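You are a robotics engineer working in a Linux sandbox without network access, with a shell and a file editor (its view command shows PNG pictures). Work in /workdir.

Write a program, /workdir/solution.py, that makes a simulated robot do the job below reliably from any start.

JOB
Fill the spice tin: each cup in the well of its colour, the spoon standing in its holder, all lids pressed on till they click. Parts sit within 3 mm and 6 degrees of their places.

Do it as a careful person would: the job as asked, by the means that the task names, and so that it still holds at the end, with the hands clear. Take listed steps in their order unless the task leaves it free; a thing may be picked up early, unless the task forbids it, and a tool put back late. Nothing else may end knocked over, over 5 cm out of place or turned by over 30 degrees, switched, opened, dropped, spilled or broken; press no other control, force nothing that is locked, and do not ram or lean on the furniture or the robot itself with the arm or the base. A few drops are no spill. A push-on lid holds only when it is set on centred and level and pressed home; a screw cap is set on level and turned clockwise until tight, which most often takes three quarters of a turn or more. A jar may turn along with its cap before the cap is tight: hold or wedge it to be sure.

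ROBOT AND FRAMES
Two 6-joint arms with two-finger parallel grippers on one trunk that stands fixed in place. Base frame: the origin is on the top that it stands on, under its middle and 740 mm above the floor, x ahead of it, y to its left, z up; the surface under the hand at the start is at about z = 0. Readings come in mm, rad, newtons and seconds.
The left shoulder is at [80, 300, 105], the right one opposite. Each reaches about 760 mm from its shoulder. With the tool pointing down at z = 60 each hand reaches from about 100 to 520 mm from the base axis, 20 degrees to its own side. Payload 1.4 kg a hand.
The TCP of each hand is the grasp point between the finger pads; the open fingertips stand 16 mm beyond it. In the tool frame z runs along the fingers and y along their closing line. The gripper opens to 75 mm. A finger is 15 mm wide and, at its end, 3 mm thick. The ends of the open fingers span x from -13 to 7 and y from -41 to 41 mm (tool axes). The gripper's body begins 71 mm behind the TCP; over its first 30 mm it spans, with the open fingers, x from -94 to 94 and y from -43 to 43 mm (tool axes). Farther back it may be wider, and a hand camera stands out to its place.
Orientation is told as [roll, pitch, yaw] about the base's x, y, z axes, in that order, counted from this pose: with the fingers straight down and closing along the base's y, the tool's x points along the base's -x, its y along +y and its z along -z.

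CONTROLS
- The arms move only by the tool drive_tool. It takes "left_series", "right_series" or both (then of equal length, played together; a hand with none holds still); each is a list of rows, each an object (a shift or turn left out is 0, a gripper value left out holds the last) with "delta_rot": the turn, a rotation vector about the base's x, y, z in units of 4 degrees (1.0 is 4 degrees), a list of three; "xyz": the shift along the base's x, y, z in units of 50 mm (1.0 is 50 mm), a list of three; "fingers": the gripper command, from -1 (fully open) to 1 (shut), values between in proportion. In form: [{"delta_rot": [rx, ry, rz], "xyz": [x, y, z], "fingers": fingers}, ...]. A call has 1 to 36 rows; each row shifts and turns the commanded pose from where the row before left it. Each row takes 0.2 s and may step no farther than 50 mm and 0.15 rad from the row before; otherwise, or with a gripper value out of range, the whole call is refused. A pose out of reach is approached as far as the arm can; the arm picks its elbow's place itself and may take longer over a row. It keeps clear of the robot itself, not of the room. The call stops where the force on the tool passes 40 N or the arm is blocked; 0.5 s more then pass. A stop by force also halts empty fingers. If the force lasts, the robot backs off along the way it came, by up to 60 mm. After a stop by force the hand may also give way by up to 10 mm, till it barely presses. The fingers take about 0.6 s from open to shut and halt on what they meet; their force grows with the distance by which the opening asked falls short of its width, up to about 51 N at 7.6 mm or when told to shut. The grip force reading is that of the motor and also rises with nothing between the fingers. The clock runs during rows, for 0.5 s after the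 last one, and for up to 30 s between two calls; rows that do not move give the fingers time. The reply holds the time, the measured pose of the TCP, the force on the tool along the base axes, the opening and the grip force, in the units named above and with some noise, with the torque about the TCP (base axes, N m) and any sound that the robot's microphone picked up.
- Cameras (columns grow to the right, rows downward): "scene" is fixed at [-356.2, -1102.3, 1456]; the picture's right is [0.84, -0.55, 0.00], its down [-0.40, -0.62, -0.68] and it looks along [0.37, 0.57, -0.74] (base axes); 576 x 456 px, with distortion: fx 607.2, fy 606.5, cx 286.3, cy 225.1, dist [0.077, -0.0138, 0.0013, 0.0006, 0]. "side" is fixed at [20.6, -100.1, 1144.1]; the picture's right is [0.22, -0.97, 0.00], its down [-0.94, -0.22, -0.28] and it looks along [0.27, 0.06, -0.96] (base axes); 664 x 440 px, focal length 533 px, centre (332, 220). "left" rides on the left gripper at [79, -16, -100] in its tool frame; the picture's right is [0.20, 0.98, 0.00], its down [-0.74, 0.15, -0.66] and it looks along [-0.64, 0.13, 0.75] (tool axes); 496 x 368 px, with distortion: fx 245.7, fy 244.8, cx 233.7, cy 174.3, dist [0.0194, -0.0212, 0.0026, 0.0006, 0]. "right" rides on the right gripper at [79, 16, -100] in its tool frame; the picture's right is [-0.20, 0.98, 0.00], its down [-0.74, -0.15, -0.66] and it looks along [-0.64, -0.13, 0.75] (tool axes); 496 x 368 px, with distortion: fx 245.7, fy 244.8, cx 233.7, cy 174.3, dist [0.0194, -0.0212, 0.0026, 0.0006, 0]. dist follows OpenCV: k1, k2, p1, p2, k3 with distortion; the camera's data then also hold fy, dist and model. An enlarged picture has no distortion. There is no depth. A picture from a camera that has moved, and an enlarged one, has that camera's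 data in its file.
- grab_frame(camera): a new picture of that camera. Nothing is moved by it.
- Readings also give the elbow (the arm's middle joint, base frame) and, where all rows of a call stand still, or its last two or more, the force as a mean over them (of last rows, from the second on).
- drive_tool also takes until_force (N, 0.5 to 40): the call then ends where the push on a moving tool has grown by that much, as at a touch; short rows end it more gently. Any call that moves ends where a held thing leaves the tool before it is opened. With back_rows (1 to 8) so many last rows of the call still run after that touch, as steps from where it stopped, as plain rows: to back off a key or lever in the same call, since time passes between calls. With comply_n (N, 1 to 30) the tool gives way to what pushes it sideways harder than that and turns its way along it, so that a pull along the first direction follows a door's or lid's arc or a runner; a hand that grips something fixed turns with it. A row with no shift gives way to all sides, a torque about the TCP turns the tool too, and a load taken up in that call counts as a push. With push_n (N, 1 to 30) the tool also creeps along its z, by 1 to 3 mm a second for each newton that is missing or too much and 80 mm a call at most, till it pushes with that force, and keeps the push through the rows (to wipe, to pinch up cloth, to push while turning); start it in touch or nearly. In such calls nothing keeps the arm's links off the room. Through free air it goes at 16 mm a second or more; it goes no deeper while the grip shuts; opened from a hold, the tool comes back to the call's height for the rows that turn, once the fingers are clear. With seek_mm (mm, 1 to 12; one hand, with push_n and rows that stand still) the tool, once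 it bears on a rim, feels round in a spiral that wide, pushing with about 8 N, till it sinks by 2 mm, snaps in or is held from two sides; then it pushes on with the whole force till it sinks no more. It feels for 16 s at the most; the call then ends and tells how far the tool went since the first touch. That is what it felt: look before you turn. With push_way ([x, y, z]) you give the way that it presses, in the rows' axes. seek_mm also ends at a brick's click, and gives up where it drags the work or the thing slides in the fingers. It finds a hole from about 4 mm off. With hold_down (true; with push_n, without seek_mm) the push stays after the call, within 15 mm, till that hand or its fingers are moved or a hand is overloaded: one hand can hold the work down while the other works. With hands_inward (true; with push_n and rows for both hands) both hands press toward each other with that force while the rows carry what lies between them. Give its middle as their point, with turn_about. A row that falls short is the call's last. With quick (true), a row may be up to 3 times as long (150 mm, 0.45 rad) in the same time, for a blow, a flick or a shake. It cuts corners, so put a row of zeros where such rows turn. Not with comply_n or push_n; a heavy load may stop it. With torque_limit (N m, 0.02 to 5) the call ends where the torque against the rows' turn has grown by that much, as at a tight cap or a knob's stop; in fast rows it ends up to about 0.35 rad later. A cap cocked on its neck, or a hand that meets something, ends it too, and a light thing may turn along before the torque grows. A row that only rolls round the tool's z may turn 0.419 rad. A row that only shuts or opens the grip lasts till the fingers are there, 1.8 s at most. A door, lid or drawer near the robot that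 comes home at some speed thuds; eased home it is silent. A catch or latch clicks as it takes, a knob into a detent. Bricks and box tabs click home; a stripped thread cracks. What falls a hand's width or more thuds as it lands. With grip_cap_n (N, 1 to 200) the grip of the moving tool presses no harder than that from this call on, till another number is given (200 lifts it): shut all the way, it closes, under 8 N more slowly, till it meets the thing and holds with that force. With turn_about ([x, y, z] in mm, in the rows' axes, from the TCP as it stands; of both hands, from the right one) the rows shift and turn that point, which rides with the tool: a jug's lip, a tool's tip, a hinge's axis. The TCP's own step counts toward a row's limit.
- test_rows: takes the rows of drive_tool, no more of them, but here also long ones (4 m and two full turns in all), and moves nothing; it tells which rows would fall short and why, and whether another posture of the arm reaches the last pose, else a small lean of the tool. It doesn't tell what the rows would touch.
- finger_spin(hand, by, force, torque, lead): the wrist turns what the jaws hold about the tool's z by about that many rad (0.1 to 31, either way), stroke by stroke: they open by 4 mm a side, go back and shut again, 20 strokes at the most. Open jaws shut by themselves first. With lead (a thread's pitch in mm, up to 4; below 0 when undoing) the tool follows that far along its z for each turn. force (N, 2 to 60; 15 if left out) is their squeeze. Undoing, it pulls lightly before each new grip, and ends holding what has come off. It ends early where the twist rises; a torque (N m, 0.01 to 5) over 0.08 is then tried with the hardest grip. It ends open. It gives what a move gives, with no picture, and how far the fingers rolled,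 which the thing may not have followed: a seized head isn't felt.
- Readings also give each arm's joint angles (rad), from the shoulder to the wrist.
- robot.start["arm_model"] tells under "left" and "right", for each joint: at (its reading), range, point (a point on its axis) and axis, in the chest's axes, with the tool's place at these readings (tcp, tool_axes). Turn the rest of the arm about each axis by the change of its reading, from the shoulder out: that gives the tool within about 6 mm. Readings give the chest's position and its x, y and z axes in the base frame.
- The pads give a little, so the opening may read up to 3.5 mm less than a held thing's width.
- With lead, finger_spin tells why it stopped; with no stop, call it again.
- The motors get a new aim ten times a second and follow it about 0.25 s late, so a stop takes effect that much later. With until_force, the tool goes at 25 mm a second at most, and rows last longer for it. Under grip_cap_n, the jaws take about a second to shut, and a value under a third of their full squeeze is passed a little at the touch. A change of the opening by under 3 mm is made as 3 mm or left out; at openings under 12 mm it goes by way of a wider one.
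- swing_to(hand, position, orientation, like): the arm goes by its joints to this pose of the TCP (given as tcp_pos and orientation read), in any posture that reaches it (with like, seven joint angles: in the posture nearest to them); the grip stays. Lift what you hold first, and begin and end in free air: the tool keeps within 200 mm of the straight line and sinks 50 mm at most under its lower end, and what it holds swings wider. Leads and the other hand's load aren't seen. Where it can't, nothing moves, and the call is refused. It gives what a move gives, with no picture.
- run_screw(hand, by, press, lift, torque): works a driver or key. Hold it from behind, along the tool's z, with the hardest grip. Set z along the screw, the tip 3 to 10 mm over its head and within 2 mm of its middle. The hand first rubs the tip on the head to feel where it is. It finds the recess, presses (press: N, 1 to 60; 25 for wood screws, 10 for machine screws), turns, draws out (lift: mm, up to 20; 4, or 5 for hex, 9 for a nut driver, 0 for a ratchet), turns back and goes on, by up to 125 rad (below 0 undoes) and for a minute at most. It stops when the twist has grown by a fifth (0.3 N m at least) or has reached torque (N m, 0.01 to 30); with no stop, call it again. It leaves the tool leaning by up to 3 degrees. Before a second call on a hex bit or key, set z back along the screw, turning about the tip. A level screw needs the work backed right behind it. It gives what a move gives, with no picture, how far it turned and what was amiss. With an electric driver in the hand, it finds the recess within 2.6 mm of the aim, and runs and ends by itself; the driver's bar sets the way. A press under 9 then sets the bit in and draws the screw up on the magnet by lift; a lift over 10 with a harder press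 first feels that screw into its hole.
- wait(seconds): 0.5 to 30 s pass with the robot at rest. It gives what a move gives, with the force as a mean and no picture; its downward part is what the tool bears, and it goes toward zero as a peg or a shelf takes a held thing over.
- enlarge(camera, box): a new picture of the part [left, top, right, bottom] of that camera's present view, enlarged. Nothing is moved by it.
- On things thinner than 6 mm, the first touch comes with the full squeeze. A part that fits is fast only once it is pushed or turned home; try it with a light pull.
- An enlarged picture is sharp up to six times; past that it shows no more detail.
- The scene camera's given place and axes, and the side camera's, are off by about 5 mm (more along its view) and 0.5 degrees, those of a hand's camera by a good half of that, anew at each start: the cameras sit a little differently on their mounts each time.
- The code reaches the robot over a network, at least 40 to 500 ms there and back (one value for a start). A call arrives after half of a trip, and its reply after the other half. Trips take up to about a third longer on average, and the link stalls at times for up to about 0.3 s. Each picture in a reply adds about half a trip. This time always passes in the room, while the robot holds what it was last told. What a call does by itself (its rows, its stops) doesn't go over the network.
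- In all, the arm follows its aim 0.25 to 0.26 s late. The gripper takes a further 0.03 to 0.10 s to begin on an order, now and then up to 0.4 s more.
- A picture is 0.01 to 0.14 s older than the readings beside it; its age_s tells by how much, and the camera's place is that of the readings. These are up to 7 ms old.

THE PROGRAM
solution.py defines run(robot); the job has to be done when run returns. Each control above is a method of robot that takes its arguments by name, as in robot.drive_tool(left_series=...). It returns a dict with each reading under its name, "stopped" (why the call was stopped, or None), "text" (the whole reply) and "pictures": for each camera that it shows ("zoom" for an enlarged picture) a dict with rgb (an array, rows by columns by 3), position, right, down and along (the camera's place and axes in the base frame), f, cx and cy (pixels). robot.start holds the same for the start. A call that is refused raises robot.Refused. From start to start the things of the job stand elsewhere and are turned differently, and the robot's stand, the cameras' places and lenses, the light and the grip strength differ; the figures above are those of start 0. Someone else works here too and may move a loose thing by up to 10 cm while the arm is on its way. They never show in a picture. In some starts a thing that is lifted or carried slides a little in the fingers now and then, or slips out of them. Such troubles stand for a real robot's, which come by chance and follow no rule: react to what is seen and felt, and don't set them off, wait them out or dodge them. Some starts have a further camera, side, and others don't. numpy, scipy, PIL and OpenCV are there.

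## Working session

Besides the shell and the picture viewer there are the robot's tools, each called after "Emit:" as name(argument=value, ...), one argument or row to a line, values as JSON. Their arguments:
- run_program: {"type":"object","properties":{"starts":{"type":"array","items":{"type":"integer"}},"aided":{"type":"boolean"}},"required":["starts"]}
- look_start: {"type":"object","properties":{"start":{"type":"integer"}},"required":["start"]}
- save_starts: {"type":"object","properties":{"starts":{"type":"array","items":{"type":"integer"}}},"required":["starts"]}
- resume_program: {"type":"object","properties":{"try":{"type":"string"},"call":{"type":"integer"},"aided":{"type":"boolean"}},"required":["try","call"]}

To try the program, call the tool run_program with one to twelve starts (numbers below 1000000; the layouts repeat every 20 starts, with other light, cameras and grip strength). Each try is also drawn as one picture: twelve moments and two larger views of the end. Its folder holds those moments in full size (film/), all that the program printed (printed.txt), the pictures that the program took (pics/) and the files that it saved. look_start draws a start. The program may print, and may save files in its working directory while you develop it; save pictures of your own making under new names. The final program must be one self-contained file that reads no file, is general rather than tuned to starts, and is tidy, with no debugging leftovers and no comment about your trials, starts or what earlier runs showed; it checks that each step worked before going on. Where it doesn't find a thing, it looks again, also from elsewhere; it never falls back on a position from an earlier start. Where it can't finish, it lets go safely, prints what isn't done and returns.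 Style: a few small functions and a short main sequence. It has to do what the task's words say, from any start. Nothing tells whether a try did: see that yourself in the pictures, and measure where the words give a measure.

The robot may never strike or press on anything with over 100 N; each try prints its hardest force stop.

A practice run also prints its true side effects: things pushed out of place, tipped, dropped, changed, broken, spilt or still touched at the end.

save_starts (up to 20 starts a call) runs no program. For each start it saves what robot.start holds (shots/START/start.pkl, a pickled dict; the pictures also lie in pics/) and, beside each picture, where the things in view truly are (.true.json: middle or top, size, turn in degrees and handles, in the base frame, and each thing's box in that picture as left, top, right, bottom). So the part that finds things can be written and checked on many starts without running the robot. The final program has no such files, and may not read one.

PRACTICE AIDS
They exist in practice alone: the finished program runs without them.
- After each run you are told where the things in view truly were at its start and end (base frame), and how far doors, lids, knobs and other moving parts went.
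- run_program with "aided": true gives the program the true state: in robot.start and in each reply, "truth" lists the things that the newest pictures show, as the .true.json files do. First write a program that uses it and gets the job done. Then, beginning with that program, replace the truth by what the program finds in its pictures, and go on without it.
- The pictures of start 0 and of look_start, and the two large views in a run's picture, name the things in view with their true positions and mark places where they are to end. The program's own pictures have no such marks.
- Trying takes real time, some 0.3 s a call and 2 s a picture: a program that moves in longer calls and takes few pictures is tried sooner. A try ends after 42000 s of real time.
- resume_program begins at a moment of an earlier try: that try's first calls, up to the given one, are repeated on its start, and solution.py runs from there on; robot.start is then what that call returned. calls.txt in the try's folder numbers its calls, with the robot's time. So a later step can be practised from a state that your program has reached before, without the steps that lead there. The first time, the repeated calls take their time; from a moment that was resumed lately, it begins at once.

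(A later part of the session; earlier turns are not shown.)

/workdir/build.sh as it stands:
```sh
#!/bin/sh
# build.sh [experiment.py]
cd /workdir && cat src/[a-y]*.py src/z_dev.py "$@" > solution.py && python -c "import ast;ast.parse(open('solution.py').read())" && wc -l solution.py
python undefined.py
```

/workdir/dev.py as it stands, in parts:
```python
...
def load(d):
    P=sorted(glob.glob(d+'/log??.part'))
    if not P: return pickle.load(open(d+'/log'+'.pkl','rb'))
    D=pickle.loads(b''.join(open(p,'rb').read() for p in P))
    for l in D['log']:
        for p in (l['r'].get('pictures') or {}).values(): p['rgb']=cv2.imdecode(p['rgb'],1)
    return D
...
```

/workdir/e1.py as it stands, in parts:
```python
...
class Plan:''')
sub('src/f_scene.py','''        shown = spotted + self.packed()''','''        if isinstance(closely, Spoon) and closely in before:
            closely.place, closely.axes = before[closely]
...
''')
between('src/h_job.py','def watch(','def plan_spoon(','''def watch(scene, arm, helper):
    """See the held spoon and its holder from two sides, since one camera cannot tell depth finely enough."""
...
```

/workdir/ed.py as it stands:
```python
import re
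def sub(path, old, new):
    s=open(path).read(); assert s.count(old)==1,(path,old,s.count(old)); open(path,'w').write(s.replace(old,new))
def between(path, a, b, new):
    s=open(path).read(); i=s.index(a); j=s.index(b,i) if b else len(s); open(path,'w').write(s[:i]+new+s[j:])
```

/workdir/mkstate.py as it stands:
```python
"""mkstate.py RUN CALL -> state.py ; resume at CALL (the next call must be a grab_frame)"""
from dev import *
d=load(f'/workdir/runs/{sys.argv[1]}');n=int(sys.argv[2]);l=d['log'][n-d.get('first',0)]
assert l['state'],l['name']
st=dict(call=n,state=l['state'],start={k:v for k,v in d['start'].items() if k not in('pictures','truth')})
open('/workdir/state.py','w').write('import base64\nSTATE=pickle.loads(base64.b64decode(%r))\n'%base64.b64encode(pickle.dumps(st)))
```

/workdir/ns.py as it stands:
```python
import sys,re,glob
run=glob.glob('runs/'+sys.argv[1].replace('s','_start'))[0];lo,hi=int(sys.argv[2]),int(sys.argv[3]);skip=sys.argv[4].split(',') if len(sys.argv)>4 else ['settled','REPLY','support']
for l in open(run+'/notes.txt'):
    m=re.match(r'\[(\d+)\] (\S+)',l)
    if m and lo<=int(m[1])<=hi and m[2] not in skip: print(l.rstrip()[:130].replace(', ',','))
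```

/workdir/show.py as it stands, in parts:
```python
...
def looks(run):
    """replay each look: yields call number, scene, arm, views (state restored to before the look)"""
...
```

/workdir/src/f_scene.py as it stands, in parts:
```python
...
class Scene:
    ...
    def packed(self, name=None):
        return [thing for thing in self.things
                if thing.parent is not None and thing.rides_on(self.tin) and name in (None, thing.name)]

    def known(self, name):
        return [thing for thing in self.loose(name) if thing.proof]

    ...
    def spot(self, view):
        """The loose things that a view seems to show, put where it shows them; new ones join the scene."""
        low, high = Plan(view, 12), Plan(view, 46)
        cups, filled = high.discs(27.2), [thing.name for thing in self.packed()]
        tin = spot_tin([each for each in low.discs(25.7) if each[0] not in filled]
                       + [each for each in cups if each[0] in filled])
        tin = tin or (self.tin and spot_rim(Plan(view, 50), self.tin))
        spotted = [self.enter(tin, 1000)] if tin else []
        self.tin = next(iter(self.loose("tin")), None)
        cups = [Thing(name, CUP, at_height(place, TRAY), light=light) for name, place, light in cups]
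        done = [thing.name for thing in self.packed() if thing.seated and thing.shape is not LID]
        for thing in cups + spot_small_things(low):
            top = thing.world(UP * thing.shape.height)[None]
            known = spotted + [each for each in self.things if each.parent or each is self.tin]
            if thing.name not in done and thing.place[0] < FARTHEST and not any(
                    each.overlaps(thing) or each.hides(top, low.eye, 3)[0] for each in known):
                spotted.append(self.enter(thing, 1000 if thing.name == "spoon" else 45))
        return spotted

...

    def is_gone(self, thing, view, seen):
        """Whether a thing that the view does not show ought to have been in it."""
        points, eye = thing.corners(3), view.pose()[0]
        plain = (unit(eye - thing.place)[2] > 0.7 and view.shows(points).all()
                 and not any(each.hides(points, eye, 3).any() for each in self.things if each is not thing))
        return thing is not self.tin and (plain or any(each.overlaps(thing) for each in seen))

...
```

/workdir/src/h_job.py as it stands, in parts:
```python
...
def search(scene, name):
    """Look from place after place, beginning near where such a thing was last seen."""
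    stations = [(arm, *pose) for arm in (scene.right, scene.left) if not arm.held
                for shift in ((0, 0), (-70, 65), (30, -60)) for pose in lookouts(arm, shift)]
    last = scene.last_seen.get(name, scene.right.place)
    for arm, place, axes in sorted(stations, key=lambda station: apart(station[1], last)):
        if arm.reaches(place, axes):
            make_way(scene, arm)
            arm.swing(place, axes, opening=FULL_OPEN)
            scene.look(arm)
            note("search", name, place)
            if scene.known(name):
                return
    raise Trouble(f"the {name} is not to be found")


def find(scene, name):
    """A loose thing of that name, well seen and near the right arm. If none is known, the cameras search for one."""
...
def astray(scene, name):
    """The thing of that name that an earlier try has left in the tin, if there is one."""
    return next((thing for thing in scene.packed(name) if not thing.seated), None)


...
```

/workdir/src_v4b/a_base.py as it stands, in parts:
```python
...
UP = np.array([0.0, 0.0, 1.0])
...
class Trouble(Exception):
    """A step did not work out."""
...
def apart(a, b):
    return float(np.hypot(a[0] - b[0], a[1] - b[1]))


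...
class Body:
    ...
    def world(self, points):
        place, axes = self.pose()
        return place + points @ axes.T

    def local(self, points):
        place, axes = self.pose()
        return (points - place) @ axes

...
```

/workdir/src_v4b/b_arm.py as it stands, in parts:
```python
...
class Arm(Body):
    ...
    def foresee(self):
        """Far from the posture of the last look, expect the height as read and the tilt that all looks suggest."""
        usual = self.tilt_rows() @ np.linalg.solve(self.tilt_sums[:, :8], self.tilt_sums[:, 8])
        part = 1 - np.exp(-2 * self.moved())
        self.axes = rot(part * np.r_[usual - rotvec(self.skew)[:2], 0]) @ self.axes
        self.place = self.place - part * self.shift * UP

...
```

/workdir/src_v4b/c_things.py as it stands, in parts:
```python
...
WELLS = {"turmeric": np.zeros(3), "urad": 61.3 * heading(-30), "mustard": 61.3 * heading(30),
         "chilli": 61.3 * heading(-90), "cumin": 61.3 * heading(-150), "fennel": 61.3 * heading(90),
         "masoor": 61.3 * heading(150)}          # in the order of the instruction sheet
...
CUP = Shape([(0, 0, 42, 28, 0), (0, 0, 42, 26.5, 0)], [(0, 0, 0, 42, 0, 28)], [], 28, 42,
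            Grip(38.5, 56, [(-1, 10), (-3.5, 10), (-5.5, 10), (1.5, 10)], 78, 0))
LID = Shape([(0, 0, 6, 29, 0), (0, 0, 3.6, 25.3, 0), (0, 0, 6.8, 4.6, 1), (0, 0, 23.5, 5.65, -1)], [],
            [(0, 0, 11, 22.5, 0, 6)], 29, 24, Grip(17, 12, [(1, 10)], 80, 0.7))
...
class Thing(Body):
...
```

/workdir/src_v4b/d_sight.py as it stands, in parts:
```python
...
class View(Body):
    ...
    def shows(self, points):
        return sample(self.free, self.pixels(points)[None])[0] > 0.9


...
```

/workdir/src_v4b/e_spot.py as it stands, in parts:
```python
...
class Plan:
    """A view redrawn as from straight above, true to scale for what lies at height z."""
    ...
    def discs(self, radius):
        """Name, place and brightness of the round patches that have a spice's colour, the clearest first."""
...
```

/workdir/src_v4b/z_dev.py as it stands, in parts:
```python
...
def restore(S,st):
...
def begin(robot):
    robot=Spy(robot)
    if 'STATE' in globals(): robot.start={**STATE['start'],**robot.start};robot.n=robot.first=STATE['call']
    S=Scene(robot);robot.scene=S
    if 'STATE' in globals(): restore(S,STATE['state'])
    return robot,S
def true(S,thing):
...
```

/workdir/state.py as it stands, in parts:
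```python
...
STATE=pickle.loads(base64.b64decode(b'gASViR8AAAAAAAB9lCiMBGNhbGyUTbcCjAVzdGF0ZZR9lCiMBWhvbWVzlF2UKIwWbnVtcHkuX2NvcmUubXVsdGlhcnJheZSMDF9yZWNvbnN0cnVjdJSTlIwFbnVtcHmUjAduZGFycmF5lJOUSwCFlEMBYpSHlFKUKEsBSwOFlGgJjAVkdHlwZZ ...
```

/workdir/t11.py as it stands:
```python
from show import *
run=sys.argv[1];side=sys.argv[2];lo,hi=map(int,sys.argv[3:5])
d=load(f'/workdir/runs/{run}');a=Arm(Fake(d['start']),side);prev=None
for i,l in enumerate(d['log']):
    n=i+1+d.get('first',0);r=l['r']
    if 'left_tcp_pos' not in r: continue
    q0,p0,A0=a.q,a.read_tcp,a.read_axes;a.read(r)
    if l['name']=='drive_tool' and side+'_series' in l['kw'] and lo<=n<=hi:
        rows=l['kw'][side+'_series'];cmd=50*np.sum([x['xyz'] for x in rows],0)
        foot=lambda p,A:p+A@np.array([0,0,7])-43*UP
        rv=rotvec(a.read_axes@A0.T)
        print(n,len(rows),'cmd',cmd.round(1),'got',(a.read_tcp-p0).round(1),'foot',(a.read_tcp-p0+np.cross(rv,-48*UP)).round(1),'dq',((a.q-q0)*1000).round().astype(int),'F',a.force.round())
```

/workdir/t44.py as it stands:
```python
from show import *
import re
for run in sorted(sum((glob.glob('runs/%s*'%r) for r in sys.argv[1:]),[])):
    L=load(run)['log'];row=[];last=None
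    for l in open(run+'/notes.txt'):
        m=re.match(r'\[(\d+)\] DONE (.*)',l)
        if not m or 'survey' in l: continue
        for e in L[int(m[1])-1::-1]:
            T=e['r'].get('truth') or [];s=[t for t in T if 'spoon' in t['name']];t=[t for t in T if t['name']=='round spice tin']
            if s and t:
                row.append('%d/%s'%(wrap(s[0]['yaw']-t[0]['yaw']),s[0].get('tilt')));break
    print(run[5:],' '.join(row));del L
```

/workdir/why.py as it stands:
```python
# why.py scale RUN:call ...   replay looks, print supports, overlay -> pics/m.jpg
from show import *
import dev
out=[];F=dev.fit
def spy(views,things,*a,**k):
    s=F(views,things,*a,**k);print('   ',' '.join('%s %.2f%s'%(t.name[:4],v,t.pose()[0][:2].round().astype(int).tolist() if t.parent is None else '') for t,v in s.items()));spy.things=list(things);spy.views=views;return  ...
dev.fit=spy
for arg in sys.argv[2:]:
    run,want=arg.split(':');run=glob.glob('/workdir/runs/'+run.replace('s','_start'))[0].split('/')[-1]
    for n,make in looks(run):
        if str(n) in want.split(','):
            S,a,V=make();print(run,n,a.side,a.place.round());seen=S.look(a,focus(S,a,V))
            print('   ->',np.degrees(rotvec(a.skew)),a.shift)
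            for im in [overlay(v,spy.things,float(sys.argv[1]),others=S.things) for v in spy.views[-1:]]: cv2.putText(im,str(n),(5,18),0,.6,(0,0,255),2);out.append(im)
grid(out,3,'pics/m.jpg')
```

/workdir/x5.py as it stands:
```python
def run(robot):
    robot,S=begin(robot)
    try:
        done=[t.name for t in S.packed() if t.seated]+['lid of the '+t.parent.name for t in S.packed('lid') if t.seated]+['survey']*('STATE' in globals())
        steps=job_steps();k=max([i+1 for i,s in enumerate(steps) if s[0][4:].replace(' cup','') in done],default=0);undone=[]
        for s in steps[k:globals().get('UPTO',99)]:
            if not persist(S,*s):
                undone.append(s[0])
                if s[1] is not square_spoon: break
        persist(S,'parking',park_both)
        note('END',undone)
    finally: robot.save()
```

```bash
cd /workdir; for r in runs/049*; do echo $r; grep -E 'twist|pinched|turned|squared' $r/notes.txt | cut -c1-130; done; python t44.py 049; python ns.py 049s300 300 375
```

```text
runs/049_start300
[117] twist 25 5.2 5.1 53.7 TRUE yaw 52 tilt 0 at [81.4, -0.5] z12 tin [377.0, -86.0] -84
[121] twist 25 5.1 5.0 53.8 TRUE yaw 52 tilt 0 at [81.4, -0.5] z12 tin [377.0, -86.0] -84
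[130] pinched 14.6 TRUE yaw 54 tilt 0 at [80.4, -0.4] z12 tin [377.0, -86.0] -84
[131] turned 14.6 TRUE yaw 0 tilt 1 at [80.4, -0.4] z14 tin [377.0, -86.0] -84
[132] twisted -0.1 [82.0, -0.6, 55.4]
[135] squared [-1.0, -2.0, -1.2] TRUE yaw 0 tilt 0 at [80.4, -0.4] z12 tin [377.0, -86.0] -84
runs/049_start302
[119] twist 25 8.8 9.7 64.3 TRUE yaw 63 tilt 0 at [81.4, 0.9] z12 tin [393.0, -106.0] -80
[123] twist 25 9.7 9.5 64.1 TRUE yaw 63 tilt 0 at [81.4, 0.9] z12 tin [393.0, -106.0] -80
[128] pinched 14.5 TRUE yaw 65 tilt 0 at [81.4, 0.9] z12 tin [393.0, -105.0] -80
[129] turned 14.5 TRUE yaw 1 tilt 0 at [81.2, -0.1] z14 tin [393.0, -105.0] -80
[130] twisted -0.1 [80.6, -0.3, 58.5]
[133] squared [-0.3, -1.6, -2.2] TRUE yaw 1 tilt 0 at [81.2, -0.1] z12 tin [393.0, -105.0] -80
[501] twist 25 99.9 9.1 -14.1 TRUE yaw -7 tilt 6 at [83.0, -1.4] z12 tin [393.0, -105.0] -80
[505] twist 25 99.1 9.8 -5.3 TRUE yaw -7 tilt 6 at [83.0, -1.4] z12 tin [393.0, -105.0] -80
[514] pinched 4.5 TRUE yaw -30 tilt 0 at [81.2, -0.1] z12 tin [393.0, -105.0] -80
[515] turned 4.5 TRUE yaw 0 tilt 1 at [81.4, 0.9] z14 tin [393.0, -105.0] -80
[516] twisted 89.0 [82.2, -1.6, 57.9]
[519] squared [1.5, -0.1, 2.9] TRUE yaw 0 tilt 3 at [82.2, -0.3] z12 tin [393.0, -105.0] -80
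runs/049_start306
[110] twist 25 90.7 1.8 -89.0 TRUE yaw -91 tilt 1 at [82.0, -0.9] z12 tin [384.0, -300.0] -88
[114] twist 25 91.8 1.8 -88.3 TRUE yaw -91 tilt 1 at [82.0, -0.9] z12 tin [384.0, -300.0] -88
[119] pinched 4.5 TRUE yaw -105 tilt 0 at [82.0, -0.9] z12 tin [384.0, -300.0] -88
[120] turned 4.5 TRUE yaw -1 tilt 1 at [82.0, -0.9] z16 tin [384.0, -300.0] -88
[121] twisted 90.1 [83.0, -1.0, 56.8]
[124] squared [0.5, 1.5, -2.8] TRUE yaw -1 tilt 2 at [83.0, -0.9] z12 tin [384.0, -300.0] -88
[363] twist 25 91.7 1.2 -7.0 TRUE yaw -8 tilt 6 at [83.0, -0.4] z12 tin [385.0, -300.0] -89
[367] twist 25 91.2 1.1 -6.5 TRUE yaw -8 tilt 6 at [83.0, -0.4] z12 tin [385.0, -300.0] -89
[374] pinched 4.5 TRUE yaw -23 tilt 1 at [81.0, 0.6] z12 tin [386.0, -301.0] -89
[375] turned 4.5 TRUE yaw 0 tilt 0 at [82.0, 0.6] z15 tin [386.0, -301.0] -89
[376] twisted 90.1 [83.0, -1.5, 57.4]
[379] squared [-0.7, 0.2, 2.3] TRUE yaw 0 tilt 0 at [82.0, 0.6] z12 tin [386.0, -301.0] -89
runs/049_start318
[132] twist 25 -2.8 -2.5 55.6 TRUE yaw 59 tilt 3 at [82.0, 1.9] z12 tin [382.0, -113.0] -92
[136] twist 25 -2.5 -2.4 55.4 TRUE yaw 59 tilt 3 at [82.0, 1.9] z12 tin [382.0, -113.0] -92
[143] pinched 14.8 TRUE yaw 55 tilt 3 at [82.0, 1.9] z12 tin [382.0, -113.0] -92
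[144] turned 14.8 TRUE yaw 0 tilt 3 at [83.0, 0.9] z14 tin [382.0, -113.0] -92
[145] twisted -0.6 [81.8, -0.6, 55.9]
[148] squared [0.8, 3.6, -5.7] TRUE yaw 0 tilt 5 at [84.1, -0.1] z12 tin [382.0, -113.0] -92
[524] twist 25 87.8 -2.2 -7.6 TRUE yaw -9 tilt 5 at [83.1, -1.1] z12 tin [383.0, -113.0] -92
[528] twist 25 87.8 -1.7 -7.6 TRUE yaw -9 tilt 5 at [83.1, -1.1] z12 tin [383.0, -113.0] -92
[535] pinched 4.8 TRUE yaw -24 tilt 0 at [81.1, -0.2] z12 tin [383.0, -113.0] -92
[536] turned 4.8 TRUE yaw 0 tilt 1 at [82.1, -0.1] z12 tin [383.0, -113.0] -92
[537] twisted 89.7 [79.4, -1.1, 54.3]
[540] squared [1.3, 1.7, -1.1] TRUE yaw 0 tilt 0 at [82.1, -0.1] z12 tin [384.0, -113.0] -92
049_start300 52/0 0/0 0/0 0/0 -17/5 -17/2
049_start302 63/0 1/0 1/0 1/0 -7/6 -7/6 -7/6 -7/6 -7/6 0/3 0/3 0/3 0/3 0/3 0/3 0/3 0/3 0/3 0/3
049_start306 -91/1 -1/2 -1/1 -1/0 -8/6 -8/6 -8/6 -8/6 -8/6 0/0 0/0 0/0 0/0 0/0 0/0 0/0 0/0 0/0 0/0
049_start318 59/3 0/5 0/5 -1/5 -9/5 -9/5 -9/5 -9/5 -9/5 0/0 0/0 0/0 0/0 0/0 0/0 0/0 0/0 0/0 0/0
[302] hover chilli [-2.1,-6.8,0.0] 10 [-0.0,-0.0,-1.3]
[305] over chilli [-1.0,-1.2,15.9] -0.9
[306] down [-1.9,-0.6,1.7]
[309] gripped 55.4 [-2.1,-0.0,0.8] [-0.0,-0.1,0.0]
[311] lifted [-2.2,0.0,1.2] [-0.5,0.2,0.1]
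[312] TROUBLE the chilli cup: stopped in row 8 (right hand): the held thing left the tool; the commanded pose is now the measured 
[318] TROUBLE the chilli cup: the chilli is not to be seen
[320] search chilli [310.0,-149.9,135.0]
[322] search chilli [340.0,-209.9,135.0]
[324] search chilli [290.0,-39.9,135.0]
[326] search chilli [240.0,-84.9,135.0]
[326] fetch chilli [236.0,-104.0,4.0] 10
[329] hover chilli [2.9,-2.3,-0.0] 10 [-0.0,-0.0,0.9]
[332] over chilli [0.4,-3.7,18.8] 3.7
[336] over chilli [0.8,1.6,17.0] 3.7
[337] down [0.6,2.0,-1.0]
[340] gripped 57.4 [-1.0,0.6,-1.4] [1.4,-0.7,-0.2]
[342] lifted [-1.3,1.0,-1.5] [1.3,-1.2,-0.2]
[345] top [-3.1,-2.7,74.3] [1.5,0.9]
[356] mouth [-2.6,0.3,12.9] [-1.5,-0.8] TRUE [7.5,-53.1] z9 t47
[358] TROUBLE the chilli cup: stopped in row 15 (right hand): the held thing left the tool; the commanded pose is now the measured
[364] seated chilli [16.0,-6.3,4.4] 2.3 TRUE [-0.3,-61.1] z4 t0
[364] fetch chilli [397.1,-149.6,8.4] 10
[367] TROUBLE the chilli cup: the chilli is not to be seen
[369] search chilli [340.0,-209.9,135.0]
[371] search chilli [310.0,-149.9,135.0]
[373] search chilli [310.0,-259.9,135.0]
[375] search chilli [290.0,-39.9,135.0]
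```

```bash
cd /workdir && python t11.py 049_start300 right 340 362 | cut -c1-170; python why.py 1.0 049s300:339,344,355,360,361,363,366 2>&1 | cut -c1-200
```

```text
341 10 cmd [ 2.   2.2 88.6] got [ 0.6 -1.3 72.4] foot [ 0.5 -1.3 72.4] dq [  -5  -46 -245  294   -1   -4] F [ 1. -1. -3.]
343 11 cmd [151.7 -50.6  -6.1] got [149.  -51.4   5.1] foot [147.1 -50.1   5.1] dq [-396  382 -478  148 -126 -729] F [-4. -2. -2.]
346 15 cmd [ -9.7   4.6 -68.9] got [ -7.2   2.7 -59.2] foot [ -6.6   3.1 -59.2] dq [  14  -26  270 -261   -2    7] F [-1. -1.  2.]
347 8 cmd [-1.5 -0.7 79.5] got [ 1.2 -0.1 55.5] foot [ 0.9 -0.2 55.5] dq [  -2   -1 -218  228    0   -2] F [-0.  0. -3.]
348 15 cmd [  2.8   1.2 -80.1] got [ -0.4  -0.5 -55.7] foot [ -0.1  -0.3 -55.7] dq [  -2    3  217 -229   -1    2] F [ 0. -2.  3.]
349 8 cmd [-1.5 -0.7 80. ] got [ 2.   2.1 55.9] foot [ 2.   2.  55.9] dq [   3   -1 -220  223    0    0] F [ 0. -1. -4.]
350 15 cmd [  3.7  -1.2 -80.5] got [ -2.5  -1.5 -56.8] foot [ -2.3  -1.6 -56.8] dq [   2    0  226 -228    6    1] F [-1. -1.  3.]
351 8 cmd [-1.6 -0.7 80.5] got [ 3.4  1.2 55.6] foot [ 3.5  1.2 55.6] dq [  -1   -2 -218  218    0   -1] F [-1. -0. -3.]
352 15 cmd [  2.8   1.1 -80.6] got [ -2.6  -0.7 -55.3] foot [ -2.6  -0.7 -55.3] dq [   2    2  218 -222    2    3] F [-0. -2.  3.]
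353 8 cmd [-1.1 -0.5 80.6] got [ 3.3  3.2 57.2] foot [ 3.7  3.3 57.2] dq [   4   -3 -223  220    0    0] F [ 0.  1. -2.]
354 15 cmd [  2.    0.7 -80.8] got [ -3.3  -3.2 -57.6] foot [ -3.6  -3.1 -57.6] dq [  -6    2  226 -223   -4    0] F [-1. -2.  3.]
357 8 cmd [-1.3 -0.6 82. ] got [ 5.   2.  58.3] foot [ 5.4  2.2 58.3] dq [  -1   -2 -230  222    0   -2] F [-0.  0. -2.]
358 15 cmd [  3.9   0.7 -81. ] got [ 12.3  -5.7 -56.2] foot [ 13.8  -7.8 -56.2] dq [  -5   37  175 -221   50   -5] F [ 3. -2.  0.]
359 4 cmd [0 0 0] got [-0.6  2.5  0. ] foot [-0.9  3.2  0. ] dq [  0   0   0  -2 -15   0] F [-0. -1. -0.]
360 6 cmd [ 3.9  1.9 47.6] got [ 0.6 -0.2 34. ] foot [ 0.3 -0.3 34. ] dq [  -1   -5 -128  138    0    0] F [-0. -1. -1.]
362 10 cmd [-50.7 -12.6  30.9] got [-51.5  -9.5  43.9] foot [-37.9   5.9  43.9] dq [ -24 -574  525 -392   30  621] F [2. 0. 1.]
049_start300 339 right [ 232. -105.   51.]
    chil 0.52
   -> [ 0.76 -1.79  2.  ] [-0.   -0.    3.23]
049_start300 344 right [ 381. -158.  126.]
    tin 0.67[376, -90] must 0.24 turm 0.78 urad 0.00 spoo 0.00 chil 0.54
    tin 0.67[376, -90] must 0.26 turm 0.78 urad 0.00 spoo 0.00 chil 0.54
    tin 0.48[371, -92] must 0.32 turm 0.69 urad 0.00 spoo 0.20 chil 0.54
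    tin 0.60[381, -88] must 0.32 turm 0.73 urad 0.00 spoo 0.00 chil 0.54
    tin 0.67[376, -90] must 0.27 turm 0.77 urad 0.00 spoo 0.00 chil 0.54
    tin 0.65[374, -90] must 0.36 turm 0.77 urad 0.00 spoo 0.19 chil 0.54
    tin 0.66[374, -90] must 0.35 turm 0.77 urad 0.00 spoo 0.14 chil 0.54
    tin 0.67[378, -90] must 0.30 turm 0.75 urad 0.00 spoo 0.00 chil 0.54
   -> [-1.25 -0.65  2.03] [-0.   -0.    0.37]
049_start300 355 right [ 375. -155.   64.]
    tin 0.67[375, -88] lid 0.37[266, 2] must 0.69 turm 0.40 urad 0.44 spoo 0.54 chil 0.49
   -> [-0.17 -1.98  2.01] [-0.   -0.   -0.17]
049_start300 361 right [ 392. -156.  100.]
    tin 0.67[373, -85] must 0.76 turm 0.78 urad 0.70 spoo 0.46 chil 0.38
   -> [-1.   -2.07  2.01] [-0.   -0.    0.77]
049_start300 363 right [ 341. -166.  145.]
    tin 0.66[375, -84] lid 0.50[429, -286] must 0.73 turm 0.75 urad 0.74 spoo 0.67 chil 0.41
   -> [-1.99 -1.82  2.06] [-0.   -0.    4.11]
049_start300 366 right [ 392. -149.  124.]
    tin 0.62[375, -86] lid 0.52[426, -288] must 0.66 turm 0.73 urad 0.66 spoo 0.42 chil 0.39
   -> [-1.14 -1.81  2.01] [-0.   -0.    2.03]
```

View /workdir/pics/m.jpg

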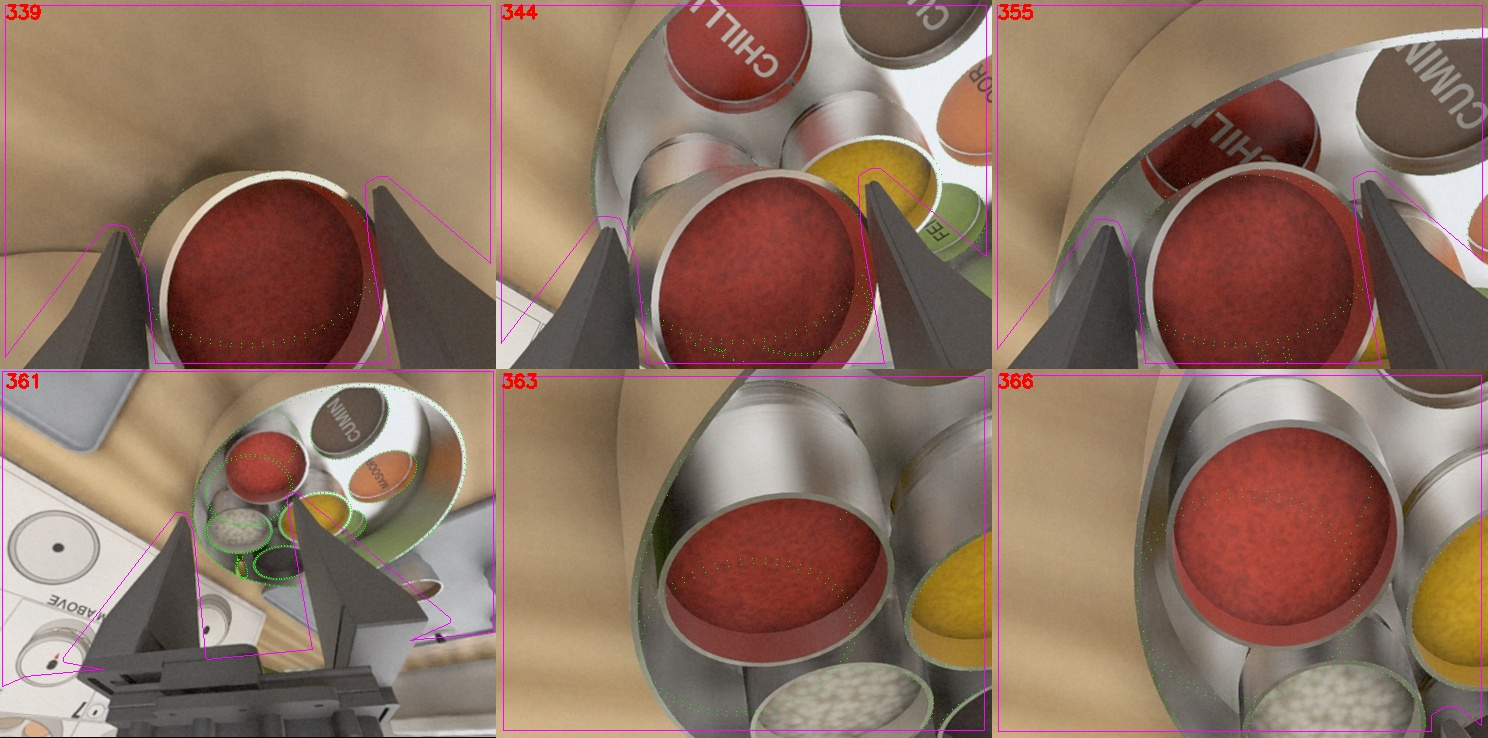

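```bash
cd /workdir && sed -n 37,110p src/e_spot.py; python - <<'EOF'
from show import *
L=load('runs/049_start300')['log']
for n in (311,314,318,326,329,332,336,337,338,340):
    T=L[n-1]['r'].get('truth') or []
    print(n,[(t['centre'],t.get('tilt')) for t in T if 'chilli' in t['name']])
for n,make in looks('049_start300'):
    if n in (344,361,363,366,368,370):
        S,a,V=make();a.foresee();print(n,[(nm,S.tin.local(p)[:2].round().tolist()) for nm,p,l in Plan(V[0],46).discs(27.2)])
EOF
```

```text
class Plan:
    """A view redrawn as from straight above, true to scale for what lies at height z."""

    def __init__(self, view, z):
        self.eye, axes = view.pose()
        steps = np.arange(-210, 210, CELL)
        middle = self.eye + 100 * unit(at_height(axes[:, 2], 0))
        self.points = np.dstack(np.meshgrid(middle[0] + steps, middle[1] + steps, z))
        pixels = view.pixels(self.points)
        self.free = (sample(view.free, pixels) > 0.9) & (unit(self.eye - self.points)[..., 2] > 0.46)
        self.lab = sample(view.lab, pixels)
        self.tint = tints(sample(view.rgb, pixels))

    def roundness(self, radius):
        """For each place, how much of a circle round it lies on edges."""
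        smooth = cv2.GaussianBlur(self.lab, None, 0.7)
        across, down = (cv2.Sobel(smooth, -1, *way) / 8 for way in ((1, 0), (0, 1)))
        xx, yy, xy = (across ** 2).sum(2), (down ** 2).sum(2), (across * down).sum(2)
        steps = CELL * np.arange(-int(radius / CELL) - 4, int(radius / CELL) + 5)
        x, y = np.meshgrid(steps, steps)
        ring = np.exp(-0.5 * ((np.hypot(x, y) - radius) / 1.5) ** 2)
        ring, twice, weight = ring / ring.sum(), 2 * np.arctan2(y, x), self.free / (xx + yy + 4)
        edge = spread((xx - yy) * weight, ring * np.cos(twice)) + spread(2 * xy * weight, ring * np.sin(twice))
        return edge / np.maximum(spread(self.free, ring), 0.6)

    def discs(self, radius):
        """Name, place and brightness of the round patches that have a spice's colour, the clearest first."""
        score, found = self.roundness(radius), []
        cells = np.argwhere((score > 0.5) & (score == cv2.dilate(score, disc(40))))
        for cell in sorted(map(tuple, cells), key=lambda cell: -score[cell]):
            tint, around = (self.tint_near(self.points[cell], *reach) for reach in ((0, 19), (30, 38)))
            unshaded = tint - [0, 0, (around[2] + 0.8) / 2]
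            off, name = min((np.linalg.norm((unshaded - TINTS[name]) / TINT_SPREAD), name) for name in TINTS)
            if off < 4 and name in WELLS and np.linalg.norm((tint - around) / TINT_SPREAD) > 0.9:
                found.append((name, self.points[cell], tint[2]))
        return found

    def bare_table(self):
        """Places, 20 mm apart, with nothing but the table's wood all round them."""
        wood = (np.abs(cv2.medianBlur(self.tint, 5) - TINTS["wood"]) < [0.12, 0.2, 1]).all(2) & self.free
        places = self.points[cv2.erode(wood.astype(np.uint8), disc(96), borderValue=0) > 0]
        return {tuple(place) for place in 20 * np.round(places[(np.abs(wrap(places, 20)) < 2).all(1)] / 20)}

    def tint_near(self, place, inner, outer):
        distance = np.linalg.norm(self.points - place, axis=2)
        tints = self.tint[self.free & (distance >= inner) & (distance < outer)]
        return np.median(tints, axis=0) if len(tints) > 120 else np.full(3, np.nan)

    def blobs(self, mask):
        """Middle, width, area, tint and surrounding tint of each patch that is wholly in view."""
        mask = cv2.morphologyEx(mask.astype(np.uint8), cv2.MORPH_OPEN, disc(4))
        depth, (count, labels) = cv2.distanceTransform(mask, cv2.DIST_L2, 5), cv2.connectedComponents(mask)
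        for label in range(1, count):
            patch = labels == label
            if self.free[patch].all():
                middle = self.points[patch].mean(0)
                yield (middle, 2 * CELL * depth[patch].max() - CELL, patch.sum() * CELL ** 2,
                       np.median(self.tint[patch], axis=0), self.tint_near(middle, 16, 26))

    def lowered(self, place, z):
        """Where the line of sight through a place on the plan meets height z."""
        return self.eye + (place - self.eye) * (z - self.eye[2]) / (place[2] - self.eye[2])


def spread(image, kernel):
    return cv2.filter2D(image.astype(np.float32), -1, kernel, borderType=cv2.BORDER_CONSTANT)


def disc(diameter):
    size = 2 * int(diameter / CELL / 2) + 1
    return cv2.getStructuringElement(cv2.MORPH_ELLIPSE, (size, size))


def spot_tin(discs):
311 [([179.0, -41.0, 98.0], 0)]
314 [([251.0, -100.0, 31.0], 44)]
318 [([251.0, -100.0, 31.0], 44)]
326 [([251.0, -100.0, 31.0], 44)]
329 [([251.0, -100.0, 31.0], 44)]
332 [([251.0, -100.0, 31.0], 44)]
336 [([251.0, -100.0, 31.0], 44)]
337 [([251.0, -100.0, 31.0], 44)]
338 [([250.0, -94.0, 31.0], 42)]
340 [([250.0, -94.0, 31.0], 41)]
344 []
361 [('chilli', [-3.0, -58.0]), ('urad', [50.0, -28.0]), ('mustard', [51.0, 35.0])]
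363 [('turmeric', [-1.0, -1.0]), ('urad', [53.0, -30.0]), ('chilli', [-0.0, -61.0]), ('mustard', [56.0, 32.0])]
366 [('turmeric', [-1.0, -3.0]), ('chilli', [-2.0, -65.0]), ('urad', [52.0, -34.0]), ('mustard', [54.0, 26.0])]
```

```bash
cd /workdir && cat > t50.py <<'EOF'
from show import *
from multiprocessing import Pool
def one(run):
    out=[];cnt=0;hit=0
    for n,make in looks(run):
        S,a,V=make()
        if not S.tin or len(S.packed())>=8: continue
        if a.held or not V[0].shows(S.tin.world(UP*30)[None])[0]: continue
        a.foresee();cnt+=1
        for nm,p,l in Plan(V[0],46).discs(27.2):
            q=S.tin.local(p)
            if np.hypot(*q[:2])<80:
                if not S.packed(nm): out.append((n,nm,int(apart(q,WELLS[nm])),int(min(apart(q,w) for w in WELLS.values()))))
                else: hit+=1
    return run,cnt,hit,out
runs=[r[5:] for r in sorted(glob.glob('runs/044*')+glob.glob('runs/049*')+glob.glob('runs/041*'))]
cv2.setNumThreads(1)
with Pool(3) as P:
    for r in P.imap(one,runs): print(*r,flush=True)
EOF
timeout 560 python t50.py 2>&1 | cut -c1-260
```

```text
041_start131 22 9 [(32, 'turmeric', 73, 35), (52, 'turmeric', 42, 31), (53, 'turmeric', 42, 30), (74, 'masoor', 44, 23), (78, 'masoor', 45, 20), (88, 'masoor', 45, 20), (93, 'masoor', 44, 25), (98, 'masoor', 44, 22), (191, 'fennel', 39, 23)]
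041_start132 21 15 [(17, 'masoor', 29, 29), (19, 'fennel', 56, 14), (20, 'fennel', 55, 14), (52, 'urad', 39, 22), (52, 'turmeric', 31, 31), (52, 'mustard', 35, 25), (53, 'chilli', 46, 17), (53, 'mustard', 46, 15), (53, 'turmeric', 40, 25), (74, 'masoor', 30, 3
041_start133 25 10 [(17, 'masoor', 19, 19), (52, 'turmeric', 52, 15), (53, 'turmeric', 48, 18), (74, 'masoor', 41, 26), (78, 'masoor', 40, 28), (88, 'masoor', 38, 28), (93, 'masoor', 38, 28), (98, 'masoor', 40, 28), (122, 'turmeric', 59, 30)]
041_start134 33 10 [(17, 'mustard', 38, 28), (49, 'turmeric', 78, 30), (50, 'turmeric', 71, 25), (52, 'turmeric', 60, 19), (74, 'masoor', 59, 17), (78, 'masoor', 43, 21), (92, 'masoor', 43, 21), (104, 'masoor', 43, 22), (109, 'masoor', 43, 21), (114, 'masoor',
041_start135 38 16 [(19, 'turmeric', 45, 22), (20, 'turmeric', 48, 22), (52, 'turmeric', 44, 25), (53, 'turmeric', 46, 30), (132, 'turmeric', 40, 22), (135, 'mustard', 44, 16), (135, 'fennel', 41, 20), (212, 'chilli', 24, 24), (283, 'fennel', 45, 23), (311, 'm
041_start136 35 10 [(16, 'urad', 96, 36), (17, 'urad', 96, 36), (19, 'turmeric', 54, 23), (52, 'turmeric', 31, 30), (53, 'turmeric', 30, 30), (74, 'masoor', 30, 30), (78, 'masoor', 44, 25), (92, 'masoor', 44, 25), (98, 'masoor', 44, 25), (108, 'masoor', 44, 25
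041_start137 29 11 [(17, 'mustard', 33, 32), (19, 'masoor', 54, 20), (20, 'masoor', 49, 19), (52, 'turmeric', 70, 25), (53, 'turmeric', 49, 20), (82, 'masoor', 59, 14), (86, 'masoor', 48, 12), (115, 'masoor', 48, 12)]
041_start138 30 12 [(19, 'mustard', 51, 26), (52, 'turmeric', 45, 24), (53, 'turmeric', 48, 13), (78, 'masoor', 42, 28), (86, 'masoor', 42, 28), (303, 'fennel', 40, 22), (329, 'masoor', 29, 29)]
041_start139 22 11 [(52, 'turmeric', 15, 15), (52, 'mustard', 29, 29), (74, 'masoor', 12, 12), (78, 'masoor', 38, 38), (88, 'masoor', 37, 37), (98, 'masoor', 37, 37), (103, 'masoor', 37, 37), (108, 'masoor', 37, 37), (336, 'masoor', 26, 26)]
041_start145 16 10 [(52, 'turmeric', 48, 15), (53, 'turmeric', 47, 18)]
044_start151 27 10 [(16, 'urad', 99, 27), (49, 'turmeric', 68, 29), (52, 'turmeric', 45, 28), (53, 'turmeric', 50, 25), (74, 'masoor', 43, 21), (78, 'masoor', 45, 21), (90, 'masoor', 45, 21), (90, 'fennel', 47, 27), (98, 'masoor', 44, 21), (103, 'masoor', 44, 
044_start153 28 10 [(17, 'masoor', 17, 17), (52, 'turmeric', 52, 10), (53, 'turmeric', 62, 8), (78, 'masoor', 46, 24), (82, 'masoor', 40, 28), (94, 'masoor', 40, 28), (100, 'masoor', 40, 28), (105, 'masoor', 40, 28), (113, 'masoor', 40, 28), (118, 'masoor', 40
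044_start154 46 11 [(19, 'turmeric', 54, 24), (20, 'turmeric', 54, 25), (49, 'turmeric', 75, 21), (50, 'turmeric', 64, 16), (78, 'masoor', 60, 20), (82, 'masoor', 41, 23), (94, 'masoor', 41, 23), (100, 'masoor', 43, 23), (105, 'masoor', 41, 23), (110, 'masoor'
044_start156 32 9 [(17, 'urad', 95, 36), (52, 'turmeric', 30, 30), (53, 'turmeric', 29, 29), (74, 'masoor', 30, 30), (78, 'masoor', 45, 25), (86, 'masoor', 45, 25), (91, 'masoor', 45, 25), (96, 'masoor', 45, 25), (120, 'turmeric', 52, 17), (309, 'masoor', 29, 
044_start208 35 11 [(14, 'mustard', 33, 32), (14, 'turmeric', 26, 26), (16, 'turmeric', 25, 25), (16, 'masoor', 33, 28), (17, 'masoor', 38, 31), (19, 'turmeric', 59, 20), (49, 'turmeric', 36, 31), (50, 'turmeric', 39, 30), (74, 'masoor', 21, 21), (78, 'masoor'
044_start222 30 11 [(17, 'masoor', 20, 20), (49, 'turmeric', 67, 11), (50, 'turmeric', 70, 12), (52, 'turmeric', 43, 17), (52, 'chilli', 53, 8), (53, 'turmeric', 49, 14), (99, 'turmeric', 37, 24), (128, 'turmeric', 51, 24)]
044_start229 19 10 [(17, 'mustard', 33, 31), (79, 'chilli', 56, 16), (83, 'turmeric', 44, 19), (91, 'turmeric', 44, 19), (96, 'turmeric', 42, 21), (101, 'turmeric', 42, 21), (101, 'chilli', 49, 23), (137, 'chilli', 33, 28)]
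044_start248 34 11 [(14, 'mustard', 39, 29), (14, 'turmeric', 24, 24), (16, 'turmeric', 26, 26), (16, 'masoor', 32, 31), (17, 'masoor', 26, 26), (19, 'turmeric', 58, 20), (20, 'turmeric', 62, 23), (49, 'turmeric', 39, 29), (50, 'turmeric', 44, 27), (74, 'masoo
049_start300 71 74 [(14, 'mustard', 31, 31), (16, 'mustard', 36, 32), (17, 'mustard', 43, 26), (32, 'turmeric', 56, 23), (49, 'turmeric', 58, 20), (50, 'turmeric', 57, 17), (52, 'turmeric', 39, 27), (53, 'turmeric', 42, 31), (154, 'turmeric', 48, 12), (158, 'm
049_start302 38 13 [(17, 'masoor', 19, 19), (17, 'mustard', 38, 25), (49, 'turmeric', 63, 5), (50, 'turmeric', 63, 5), (52, 'turmeric', 41, 19), (53, 'turmeric', 45, 17), (53, 'chilli', 54, 8), (74, 'masoor', 45, 30), (78, 'masoor', 46, 19), (92, 'masoor', 46,
049_start306 18 15 [(20, 'masoor', 33, 33), (23, 'urad', 37, 25), (78, 'turmeric', 37, 34), (123, 'masoor', 48, 30)]
049_start318 31 11 [(19, 'mustard', 55, 26), (52, 'turmeric', 45, 23), (53, 'turmeric', 48, 23), (78, 'masoor', 43, 24), (82, 'masoor', 44, 27), (90, 'masoor', 44, 28), (98, 'masoor', 45, 28), (103, 'masoor', 45, 28), (115, 'masoor', 45, 28), (120, 'masoor', 4
```

```bash
cd /workdir && python - <<'EOF'
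from ed import sub
f='src/f_scene.py'
sub(f,'''        done = [thing.name for thing in self.packed() if thing.seated and thing.shape is not LID]
''','''        for cup in cups:
            if self.tin and apart(cup.place, self.tin.world(WELLS[cup.name])) < 7:
                self.enter_in_well(cup.name)
        done = [thing.name for thing in self.packed() if thing.seated and thing.shape is not LID]
''')
sub(f,'''    def is_gone(self, thing, view, seen):
''','''    def enter_in_well(self, name):
        """A cup shows in its own well. If it was lost, or thought to be elsewhere in the tin, it has fallen in."""
        seat = WELLS[name] + UP * 4
        if name in self.last_seen and all(thing.name != name for thing in self.things):
            self.things.append(Thing(name, CUP, seat, parent=self.tin))
        for cup in self.packed(name):
            if apart(cup.place, seat) > 6:
                cup.place, cup.axes = seat, np.eye(3)

    def is_gone(self, thing, view, seen):
''')
EOF
python why.py 1.0 049s300:361,363,368 2>&1 | cut -c1-200; python mkstate.py 049_start300 360 && echo "UPTO=8" > u.py && ./build.sh state.py u.py x5.py
```

```text
049_start300 361 right [ 392. -156.  100.]
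    tin 0.73[373, -85] must 0.76 turm 0.78 urad 0.69 spoo 0.48 chil 0.71
   -> [-1.05 -2.01  2.01] [-0.   -0.    0.86]
049_start300 363 right [ 341. -166.  145.]
    tin 0.76[375, -84] lid 0.50[430, -286] must 0.72 turm 0.75 urad 0.74 spoo 0.67 chil 0.79
   -> [-2.09 -1.8   2.06] [-0.   -0.    4.21]Traceback (most recent call last):
  File "/workdir/mkstate.py", line 6, in <module>
    open('/workdir/state.py','w').write('import base64\nSTATE=pickle.loads(base64.b64decode(%r))\n'%base64.b64encode(pickle.dumps(st)))
                                                                                                    ^^^^^^
NameError: name 'base64' is not defined. Did you forget to import 'base64'?
```

```bash
cd /workdir && sed -i 's/^from dev import \*/from dev import *\nimport base64/' mkstate.py && python mkstate.py 049_start300 368 && echo "UPTO=8" > u.py && ./build.sh state.py u.py x5.py
```

```text
1656 solution.py
```

Emit:
resume_program(
  try="049_start300",
  call=368,
  aided=true,
)

```text
start 300: the program ran to its end; ended at 1784 s after 426 calls; force stops 0; side effects: none; picture: runs/050_start300/film.png
truly, at the start (base frame, mm): round spice tin middle [377.0, -86.0, 25.0], turned -84.0 degrees; little brass spoon middle [447.0, 369.0, 30.0], turned -90.0 degrees; mustard cup middle [237.0, 94.0, 25.0], turned -90.0 degrees; masoor cup middle [237.0, 186.0, 25.0], turned -90.0 degrees; turmeric cup middle [238.0, 278.0, 25.0], turned -90.0 degrees; fennel cup middle [239.0, 370.0, 25.0], turned -90.0 degrees; cumin cup middle [341.0, 94.0, 25.0], turned -90.0 degrees; chilli cup middle [341.0, 186.0, 25.0], turned -90.0 degrees; urad cup middle [342.0, 278.0, 25.0], turned -90.0 degrees; clear cup lid middle [343.0, 370.0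, 16.0], turned -90.0 degrees; clear cup lid middle [445.0, 93.0, 16.0], turned -90.0 degrees; clear cup lid middle [445.0, 185.0, 16.0], turned -90.0 degrees; clear cup lid middle [446.0, 277.0, 16.0], turned -90.0 degrees; clear cup lid middle [221.0, -308.0, 16.0], turned -84.0 degrees; clear cup lid middle [324.0, -297.0, 16.0], turned -84.0 degrees; clear cup lid middle [427.0, -285.0, 16.0], turned -84.0 degrees
truly, at the end (base frame, mm): round spice tin middle [375.0, -84.0, 25.0], turned -86.0 degrees; mustard cup middle [426.0, -49.0, 25.0], turned -105.0 degrees; masoor cup middle [237.0, 186.0, 25.0], turned -90.0 degrees; turmeric cup middle [375.0, -84.0, 25.0], turned 159.0 degrees; fennel cup middle [238.0, 370.0, 25.0], turned -90.0 degrees; cumin cup middle [340.0, 93.0, 25.0], turned -90.0 degrees; chilli cup middle [379.0, -145.0, 25.0], turned -179.0 degrees; urad cup middle [430.0, -111.0, 25.0], turned 148.0 degrees; clear cup lid middle [342.0, 369.0, 16.0], turned -90.0 degrees; clear cup lid middle [444.0, 93.0, 16.0], turned -90.0 degrees; clear cup lid middle [445.0, 185.0, 16.0], turned -90.0 degrees; clear cup lid middle [445.0, 277.0, 16.0], turned -90.0 degrees; clear cup lid middle [221.0, -308.0, 16.0], turned -84.0 degrees; clear cup lid middle [324.0, -297.0, 16.0], turned -84.0 degrees; clear cup lid middle [427.0, -285.0, 16.0], turned -84.0 degrees; big window lid middle [341.0, -471.0, 30.0], turned -84.0 degrees
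[443] TROUBLE the chilli cup: the chilli is not to be found
[513] TROUBLE the chilli cup: the chilli is not to be found
[583] TROUBLE the chilli cup: the chilli is not to be found
[653] TROUBLE the chilli cup: the chilli is not to be found
[723] TROUBLE the chilli cup: the chilli is not to be found
[793] TROUBLE the chilli cup: the chilli is not to be found
[794] END ['the chilli cup']
```

```bash
cd /workdir && python - <<'EOF'
from ed import sub
sub('src/h_job.py','''            if scene.known(name):
                return
    raise Trouble(f"the {name} is not to be found")
''','''            if scene.known(name):
                return
            if astray(scene, name):
                raise Trouble(f"the {name} has fallen into the tin")
    raise Trouble(f"the {name} is not to be found")
''')
sub('src/z_dev.py','''    if 'STATE' in globals(): restore(S,STATE['state'])
''','''    if 'STATE' in globals(): restore(S,STATE['state']);S.last_seen.update(globals().get('LAST',{}))
''')
EOF
echo "UPTO=8;LAST={'chilli':np.array([397,-150,8.])}" > u.py && ./build.sh state.py u.py x5.py
```

```text
1658 solution.py
```

Emit:
resume_program(
  try="049_start300",
  call=368,
  aided=true,
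)

```text
start 300: the program ran to its end; ended at 695 s after 41 calls; force stops 0; side effects: none; picture: runs/051_start300/film.png
truly, at the start (base frame, mm): round spice tin middle [377.0, -86.0, 25.0], turned -84.0 degrees; little brass spoon middle [447.0, 369.0, 30.0], turned -90.0 degrees; mustard cup middle [237.0, 94.0, 25.0], turned -90.0 degrees; masoor cup middle [237.0, 186.0, 25.0], turned -90.0 degrees; turmeric cup middle [238.0, 278.0, 25.0], turned -90.0 degrees; fennel cup middle [239.0, 370.0, 25.0], turned -90.0 degrees; cumin cup middle [341.0, 94.0, 25.0], turned -90.0 degrees; chilli cup middle [341.0, 186.0, 25.0], turned -90.0 degrees; urad cup middle [342.0, 278.0, 25.0], turned -90.0 degrees; clear cup lid middle [343.0, 370.0, 16.0], turned -90.0 degrees; clear cup lid middle [445.0, 93.0, 16.0], turned -90.0 degrees; clear cup lid middle [445.0, 185.0, 16.0], turned -90.0 degrees; clear cup lid middle [446.0, 277.0, 16.0], turned -90.0 degrees; clear cup lid middle [221.0, -308.0, 16.0], turned -84.0 degrees; clear cup lid middle [324.0, -297.0, 16.0], turned -84.0 degrees; clear cup lid middle [427.0, -285.0, 16.0], turned -84.0 degrees
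truly, at the end (base frame, mm): round spice tin middle [375.0, -84.0, 25.0], turned -86.0 degrees; mustard cup middle [426.0, -49.0, 25.0], turned -105.0 degrees; masoor cup middle [237.0, 186.0, 25.0], turned -90.0 degrees; turmeric cup middle [375.0, -84.0, 25.0], turned 159.0 degrees; fennel cup middle [238.0, 370.0, 25.0], turned -90.0 degrees; cumin cup middle [324.0, -119.0, 25.0], turned -128.0 degrees; chilli cup middle [379.0, -145.0, 25.0], turned -179.0 degrees; urad cup middle [430.0, -111.0, 25.0], turned 148.0 degrees; clear cup lid middle [342.0, 369.0, 16.0], turned -90.0 degrees; clear cup lid middle [444.0, 93.0, 16.0], turned -90.0 degrees; clear cup lid middle [445.0, 185.0, 16.0], turned -90.0 degrees; clear cup lid middle [445.0, 277.0, 16.0], turned -90.0 degrees; clear cup lid middle [221.0, -308.0, 16.0], turned -84.0 degrees; clear cup lid middle [324.0, -297.0, 16.0], turned -84.0 degrees; clear cup lid middle [427.0, -285.0, 16.0], turned -84.0 degrees; big window lid middle [341.0, -471.0, 30.0], turned -84.0 degrees
[370] TROUBLE the chilli cup: the chilli has fallen into the tin
[409] END []
```

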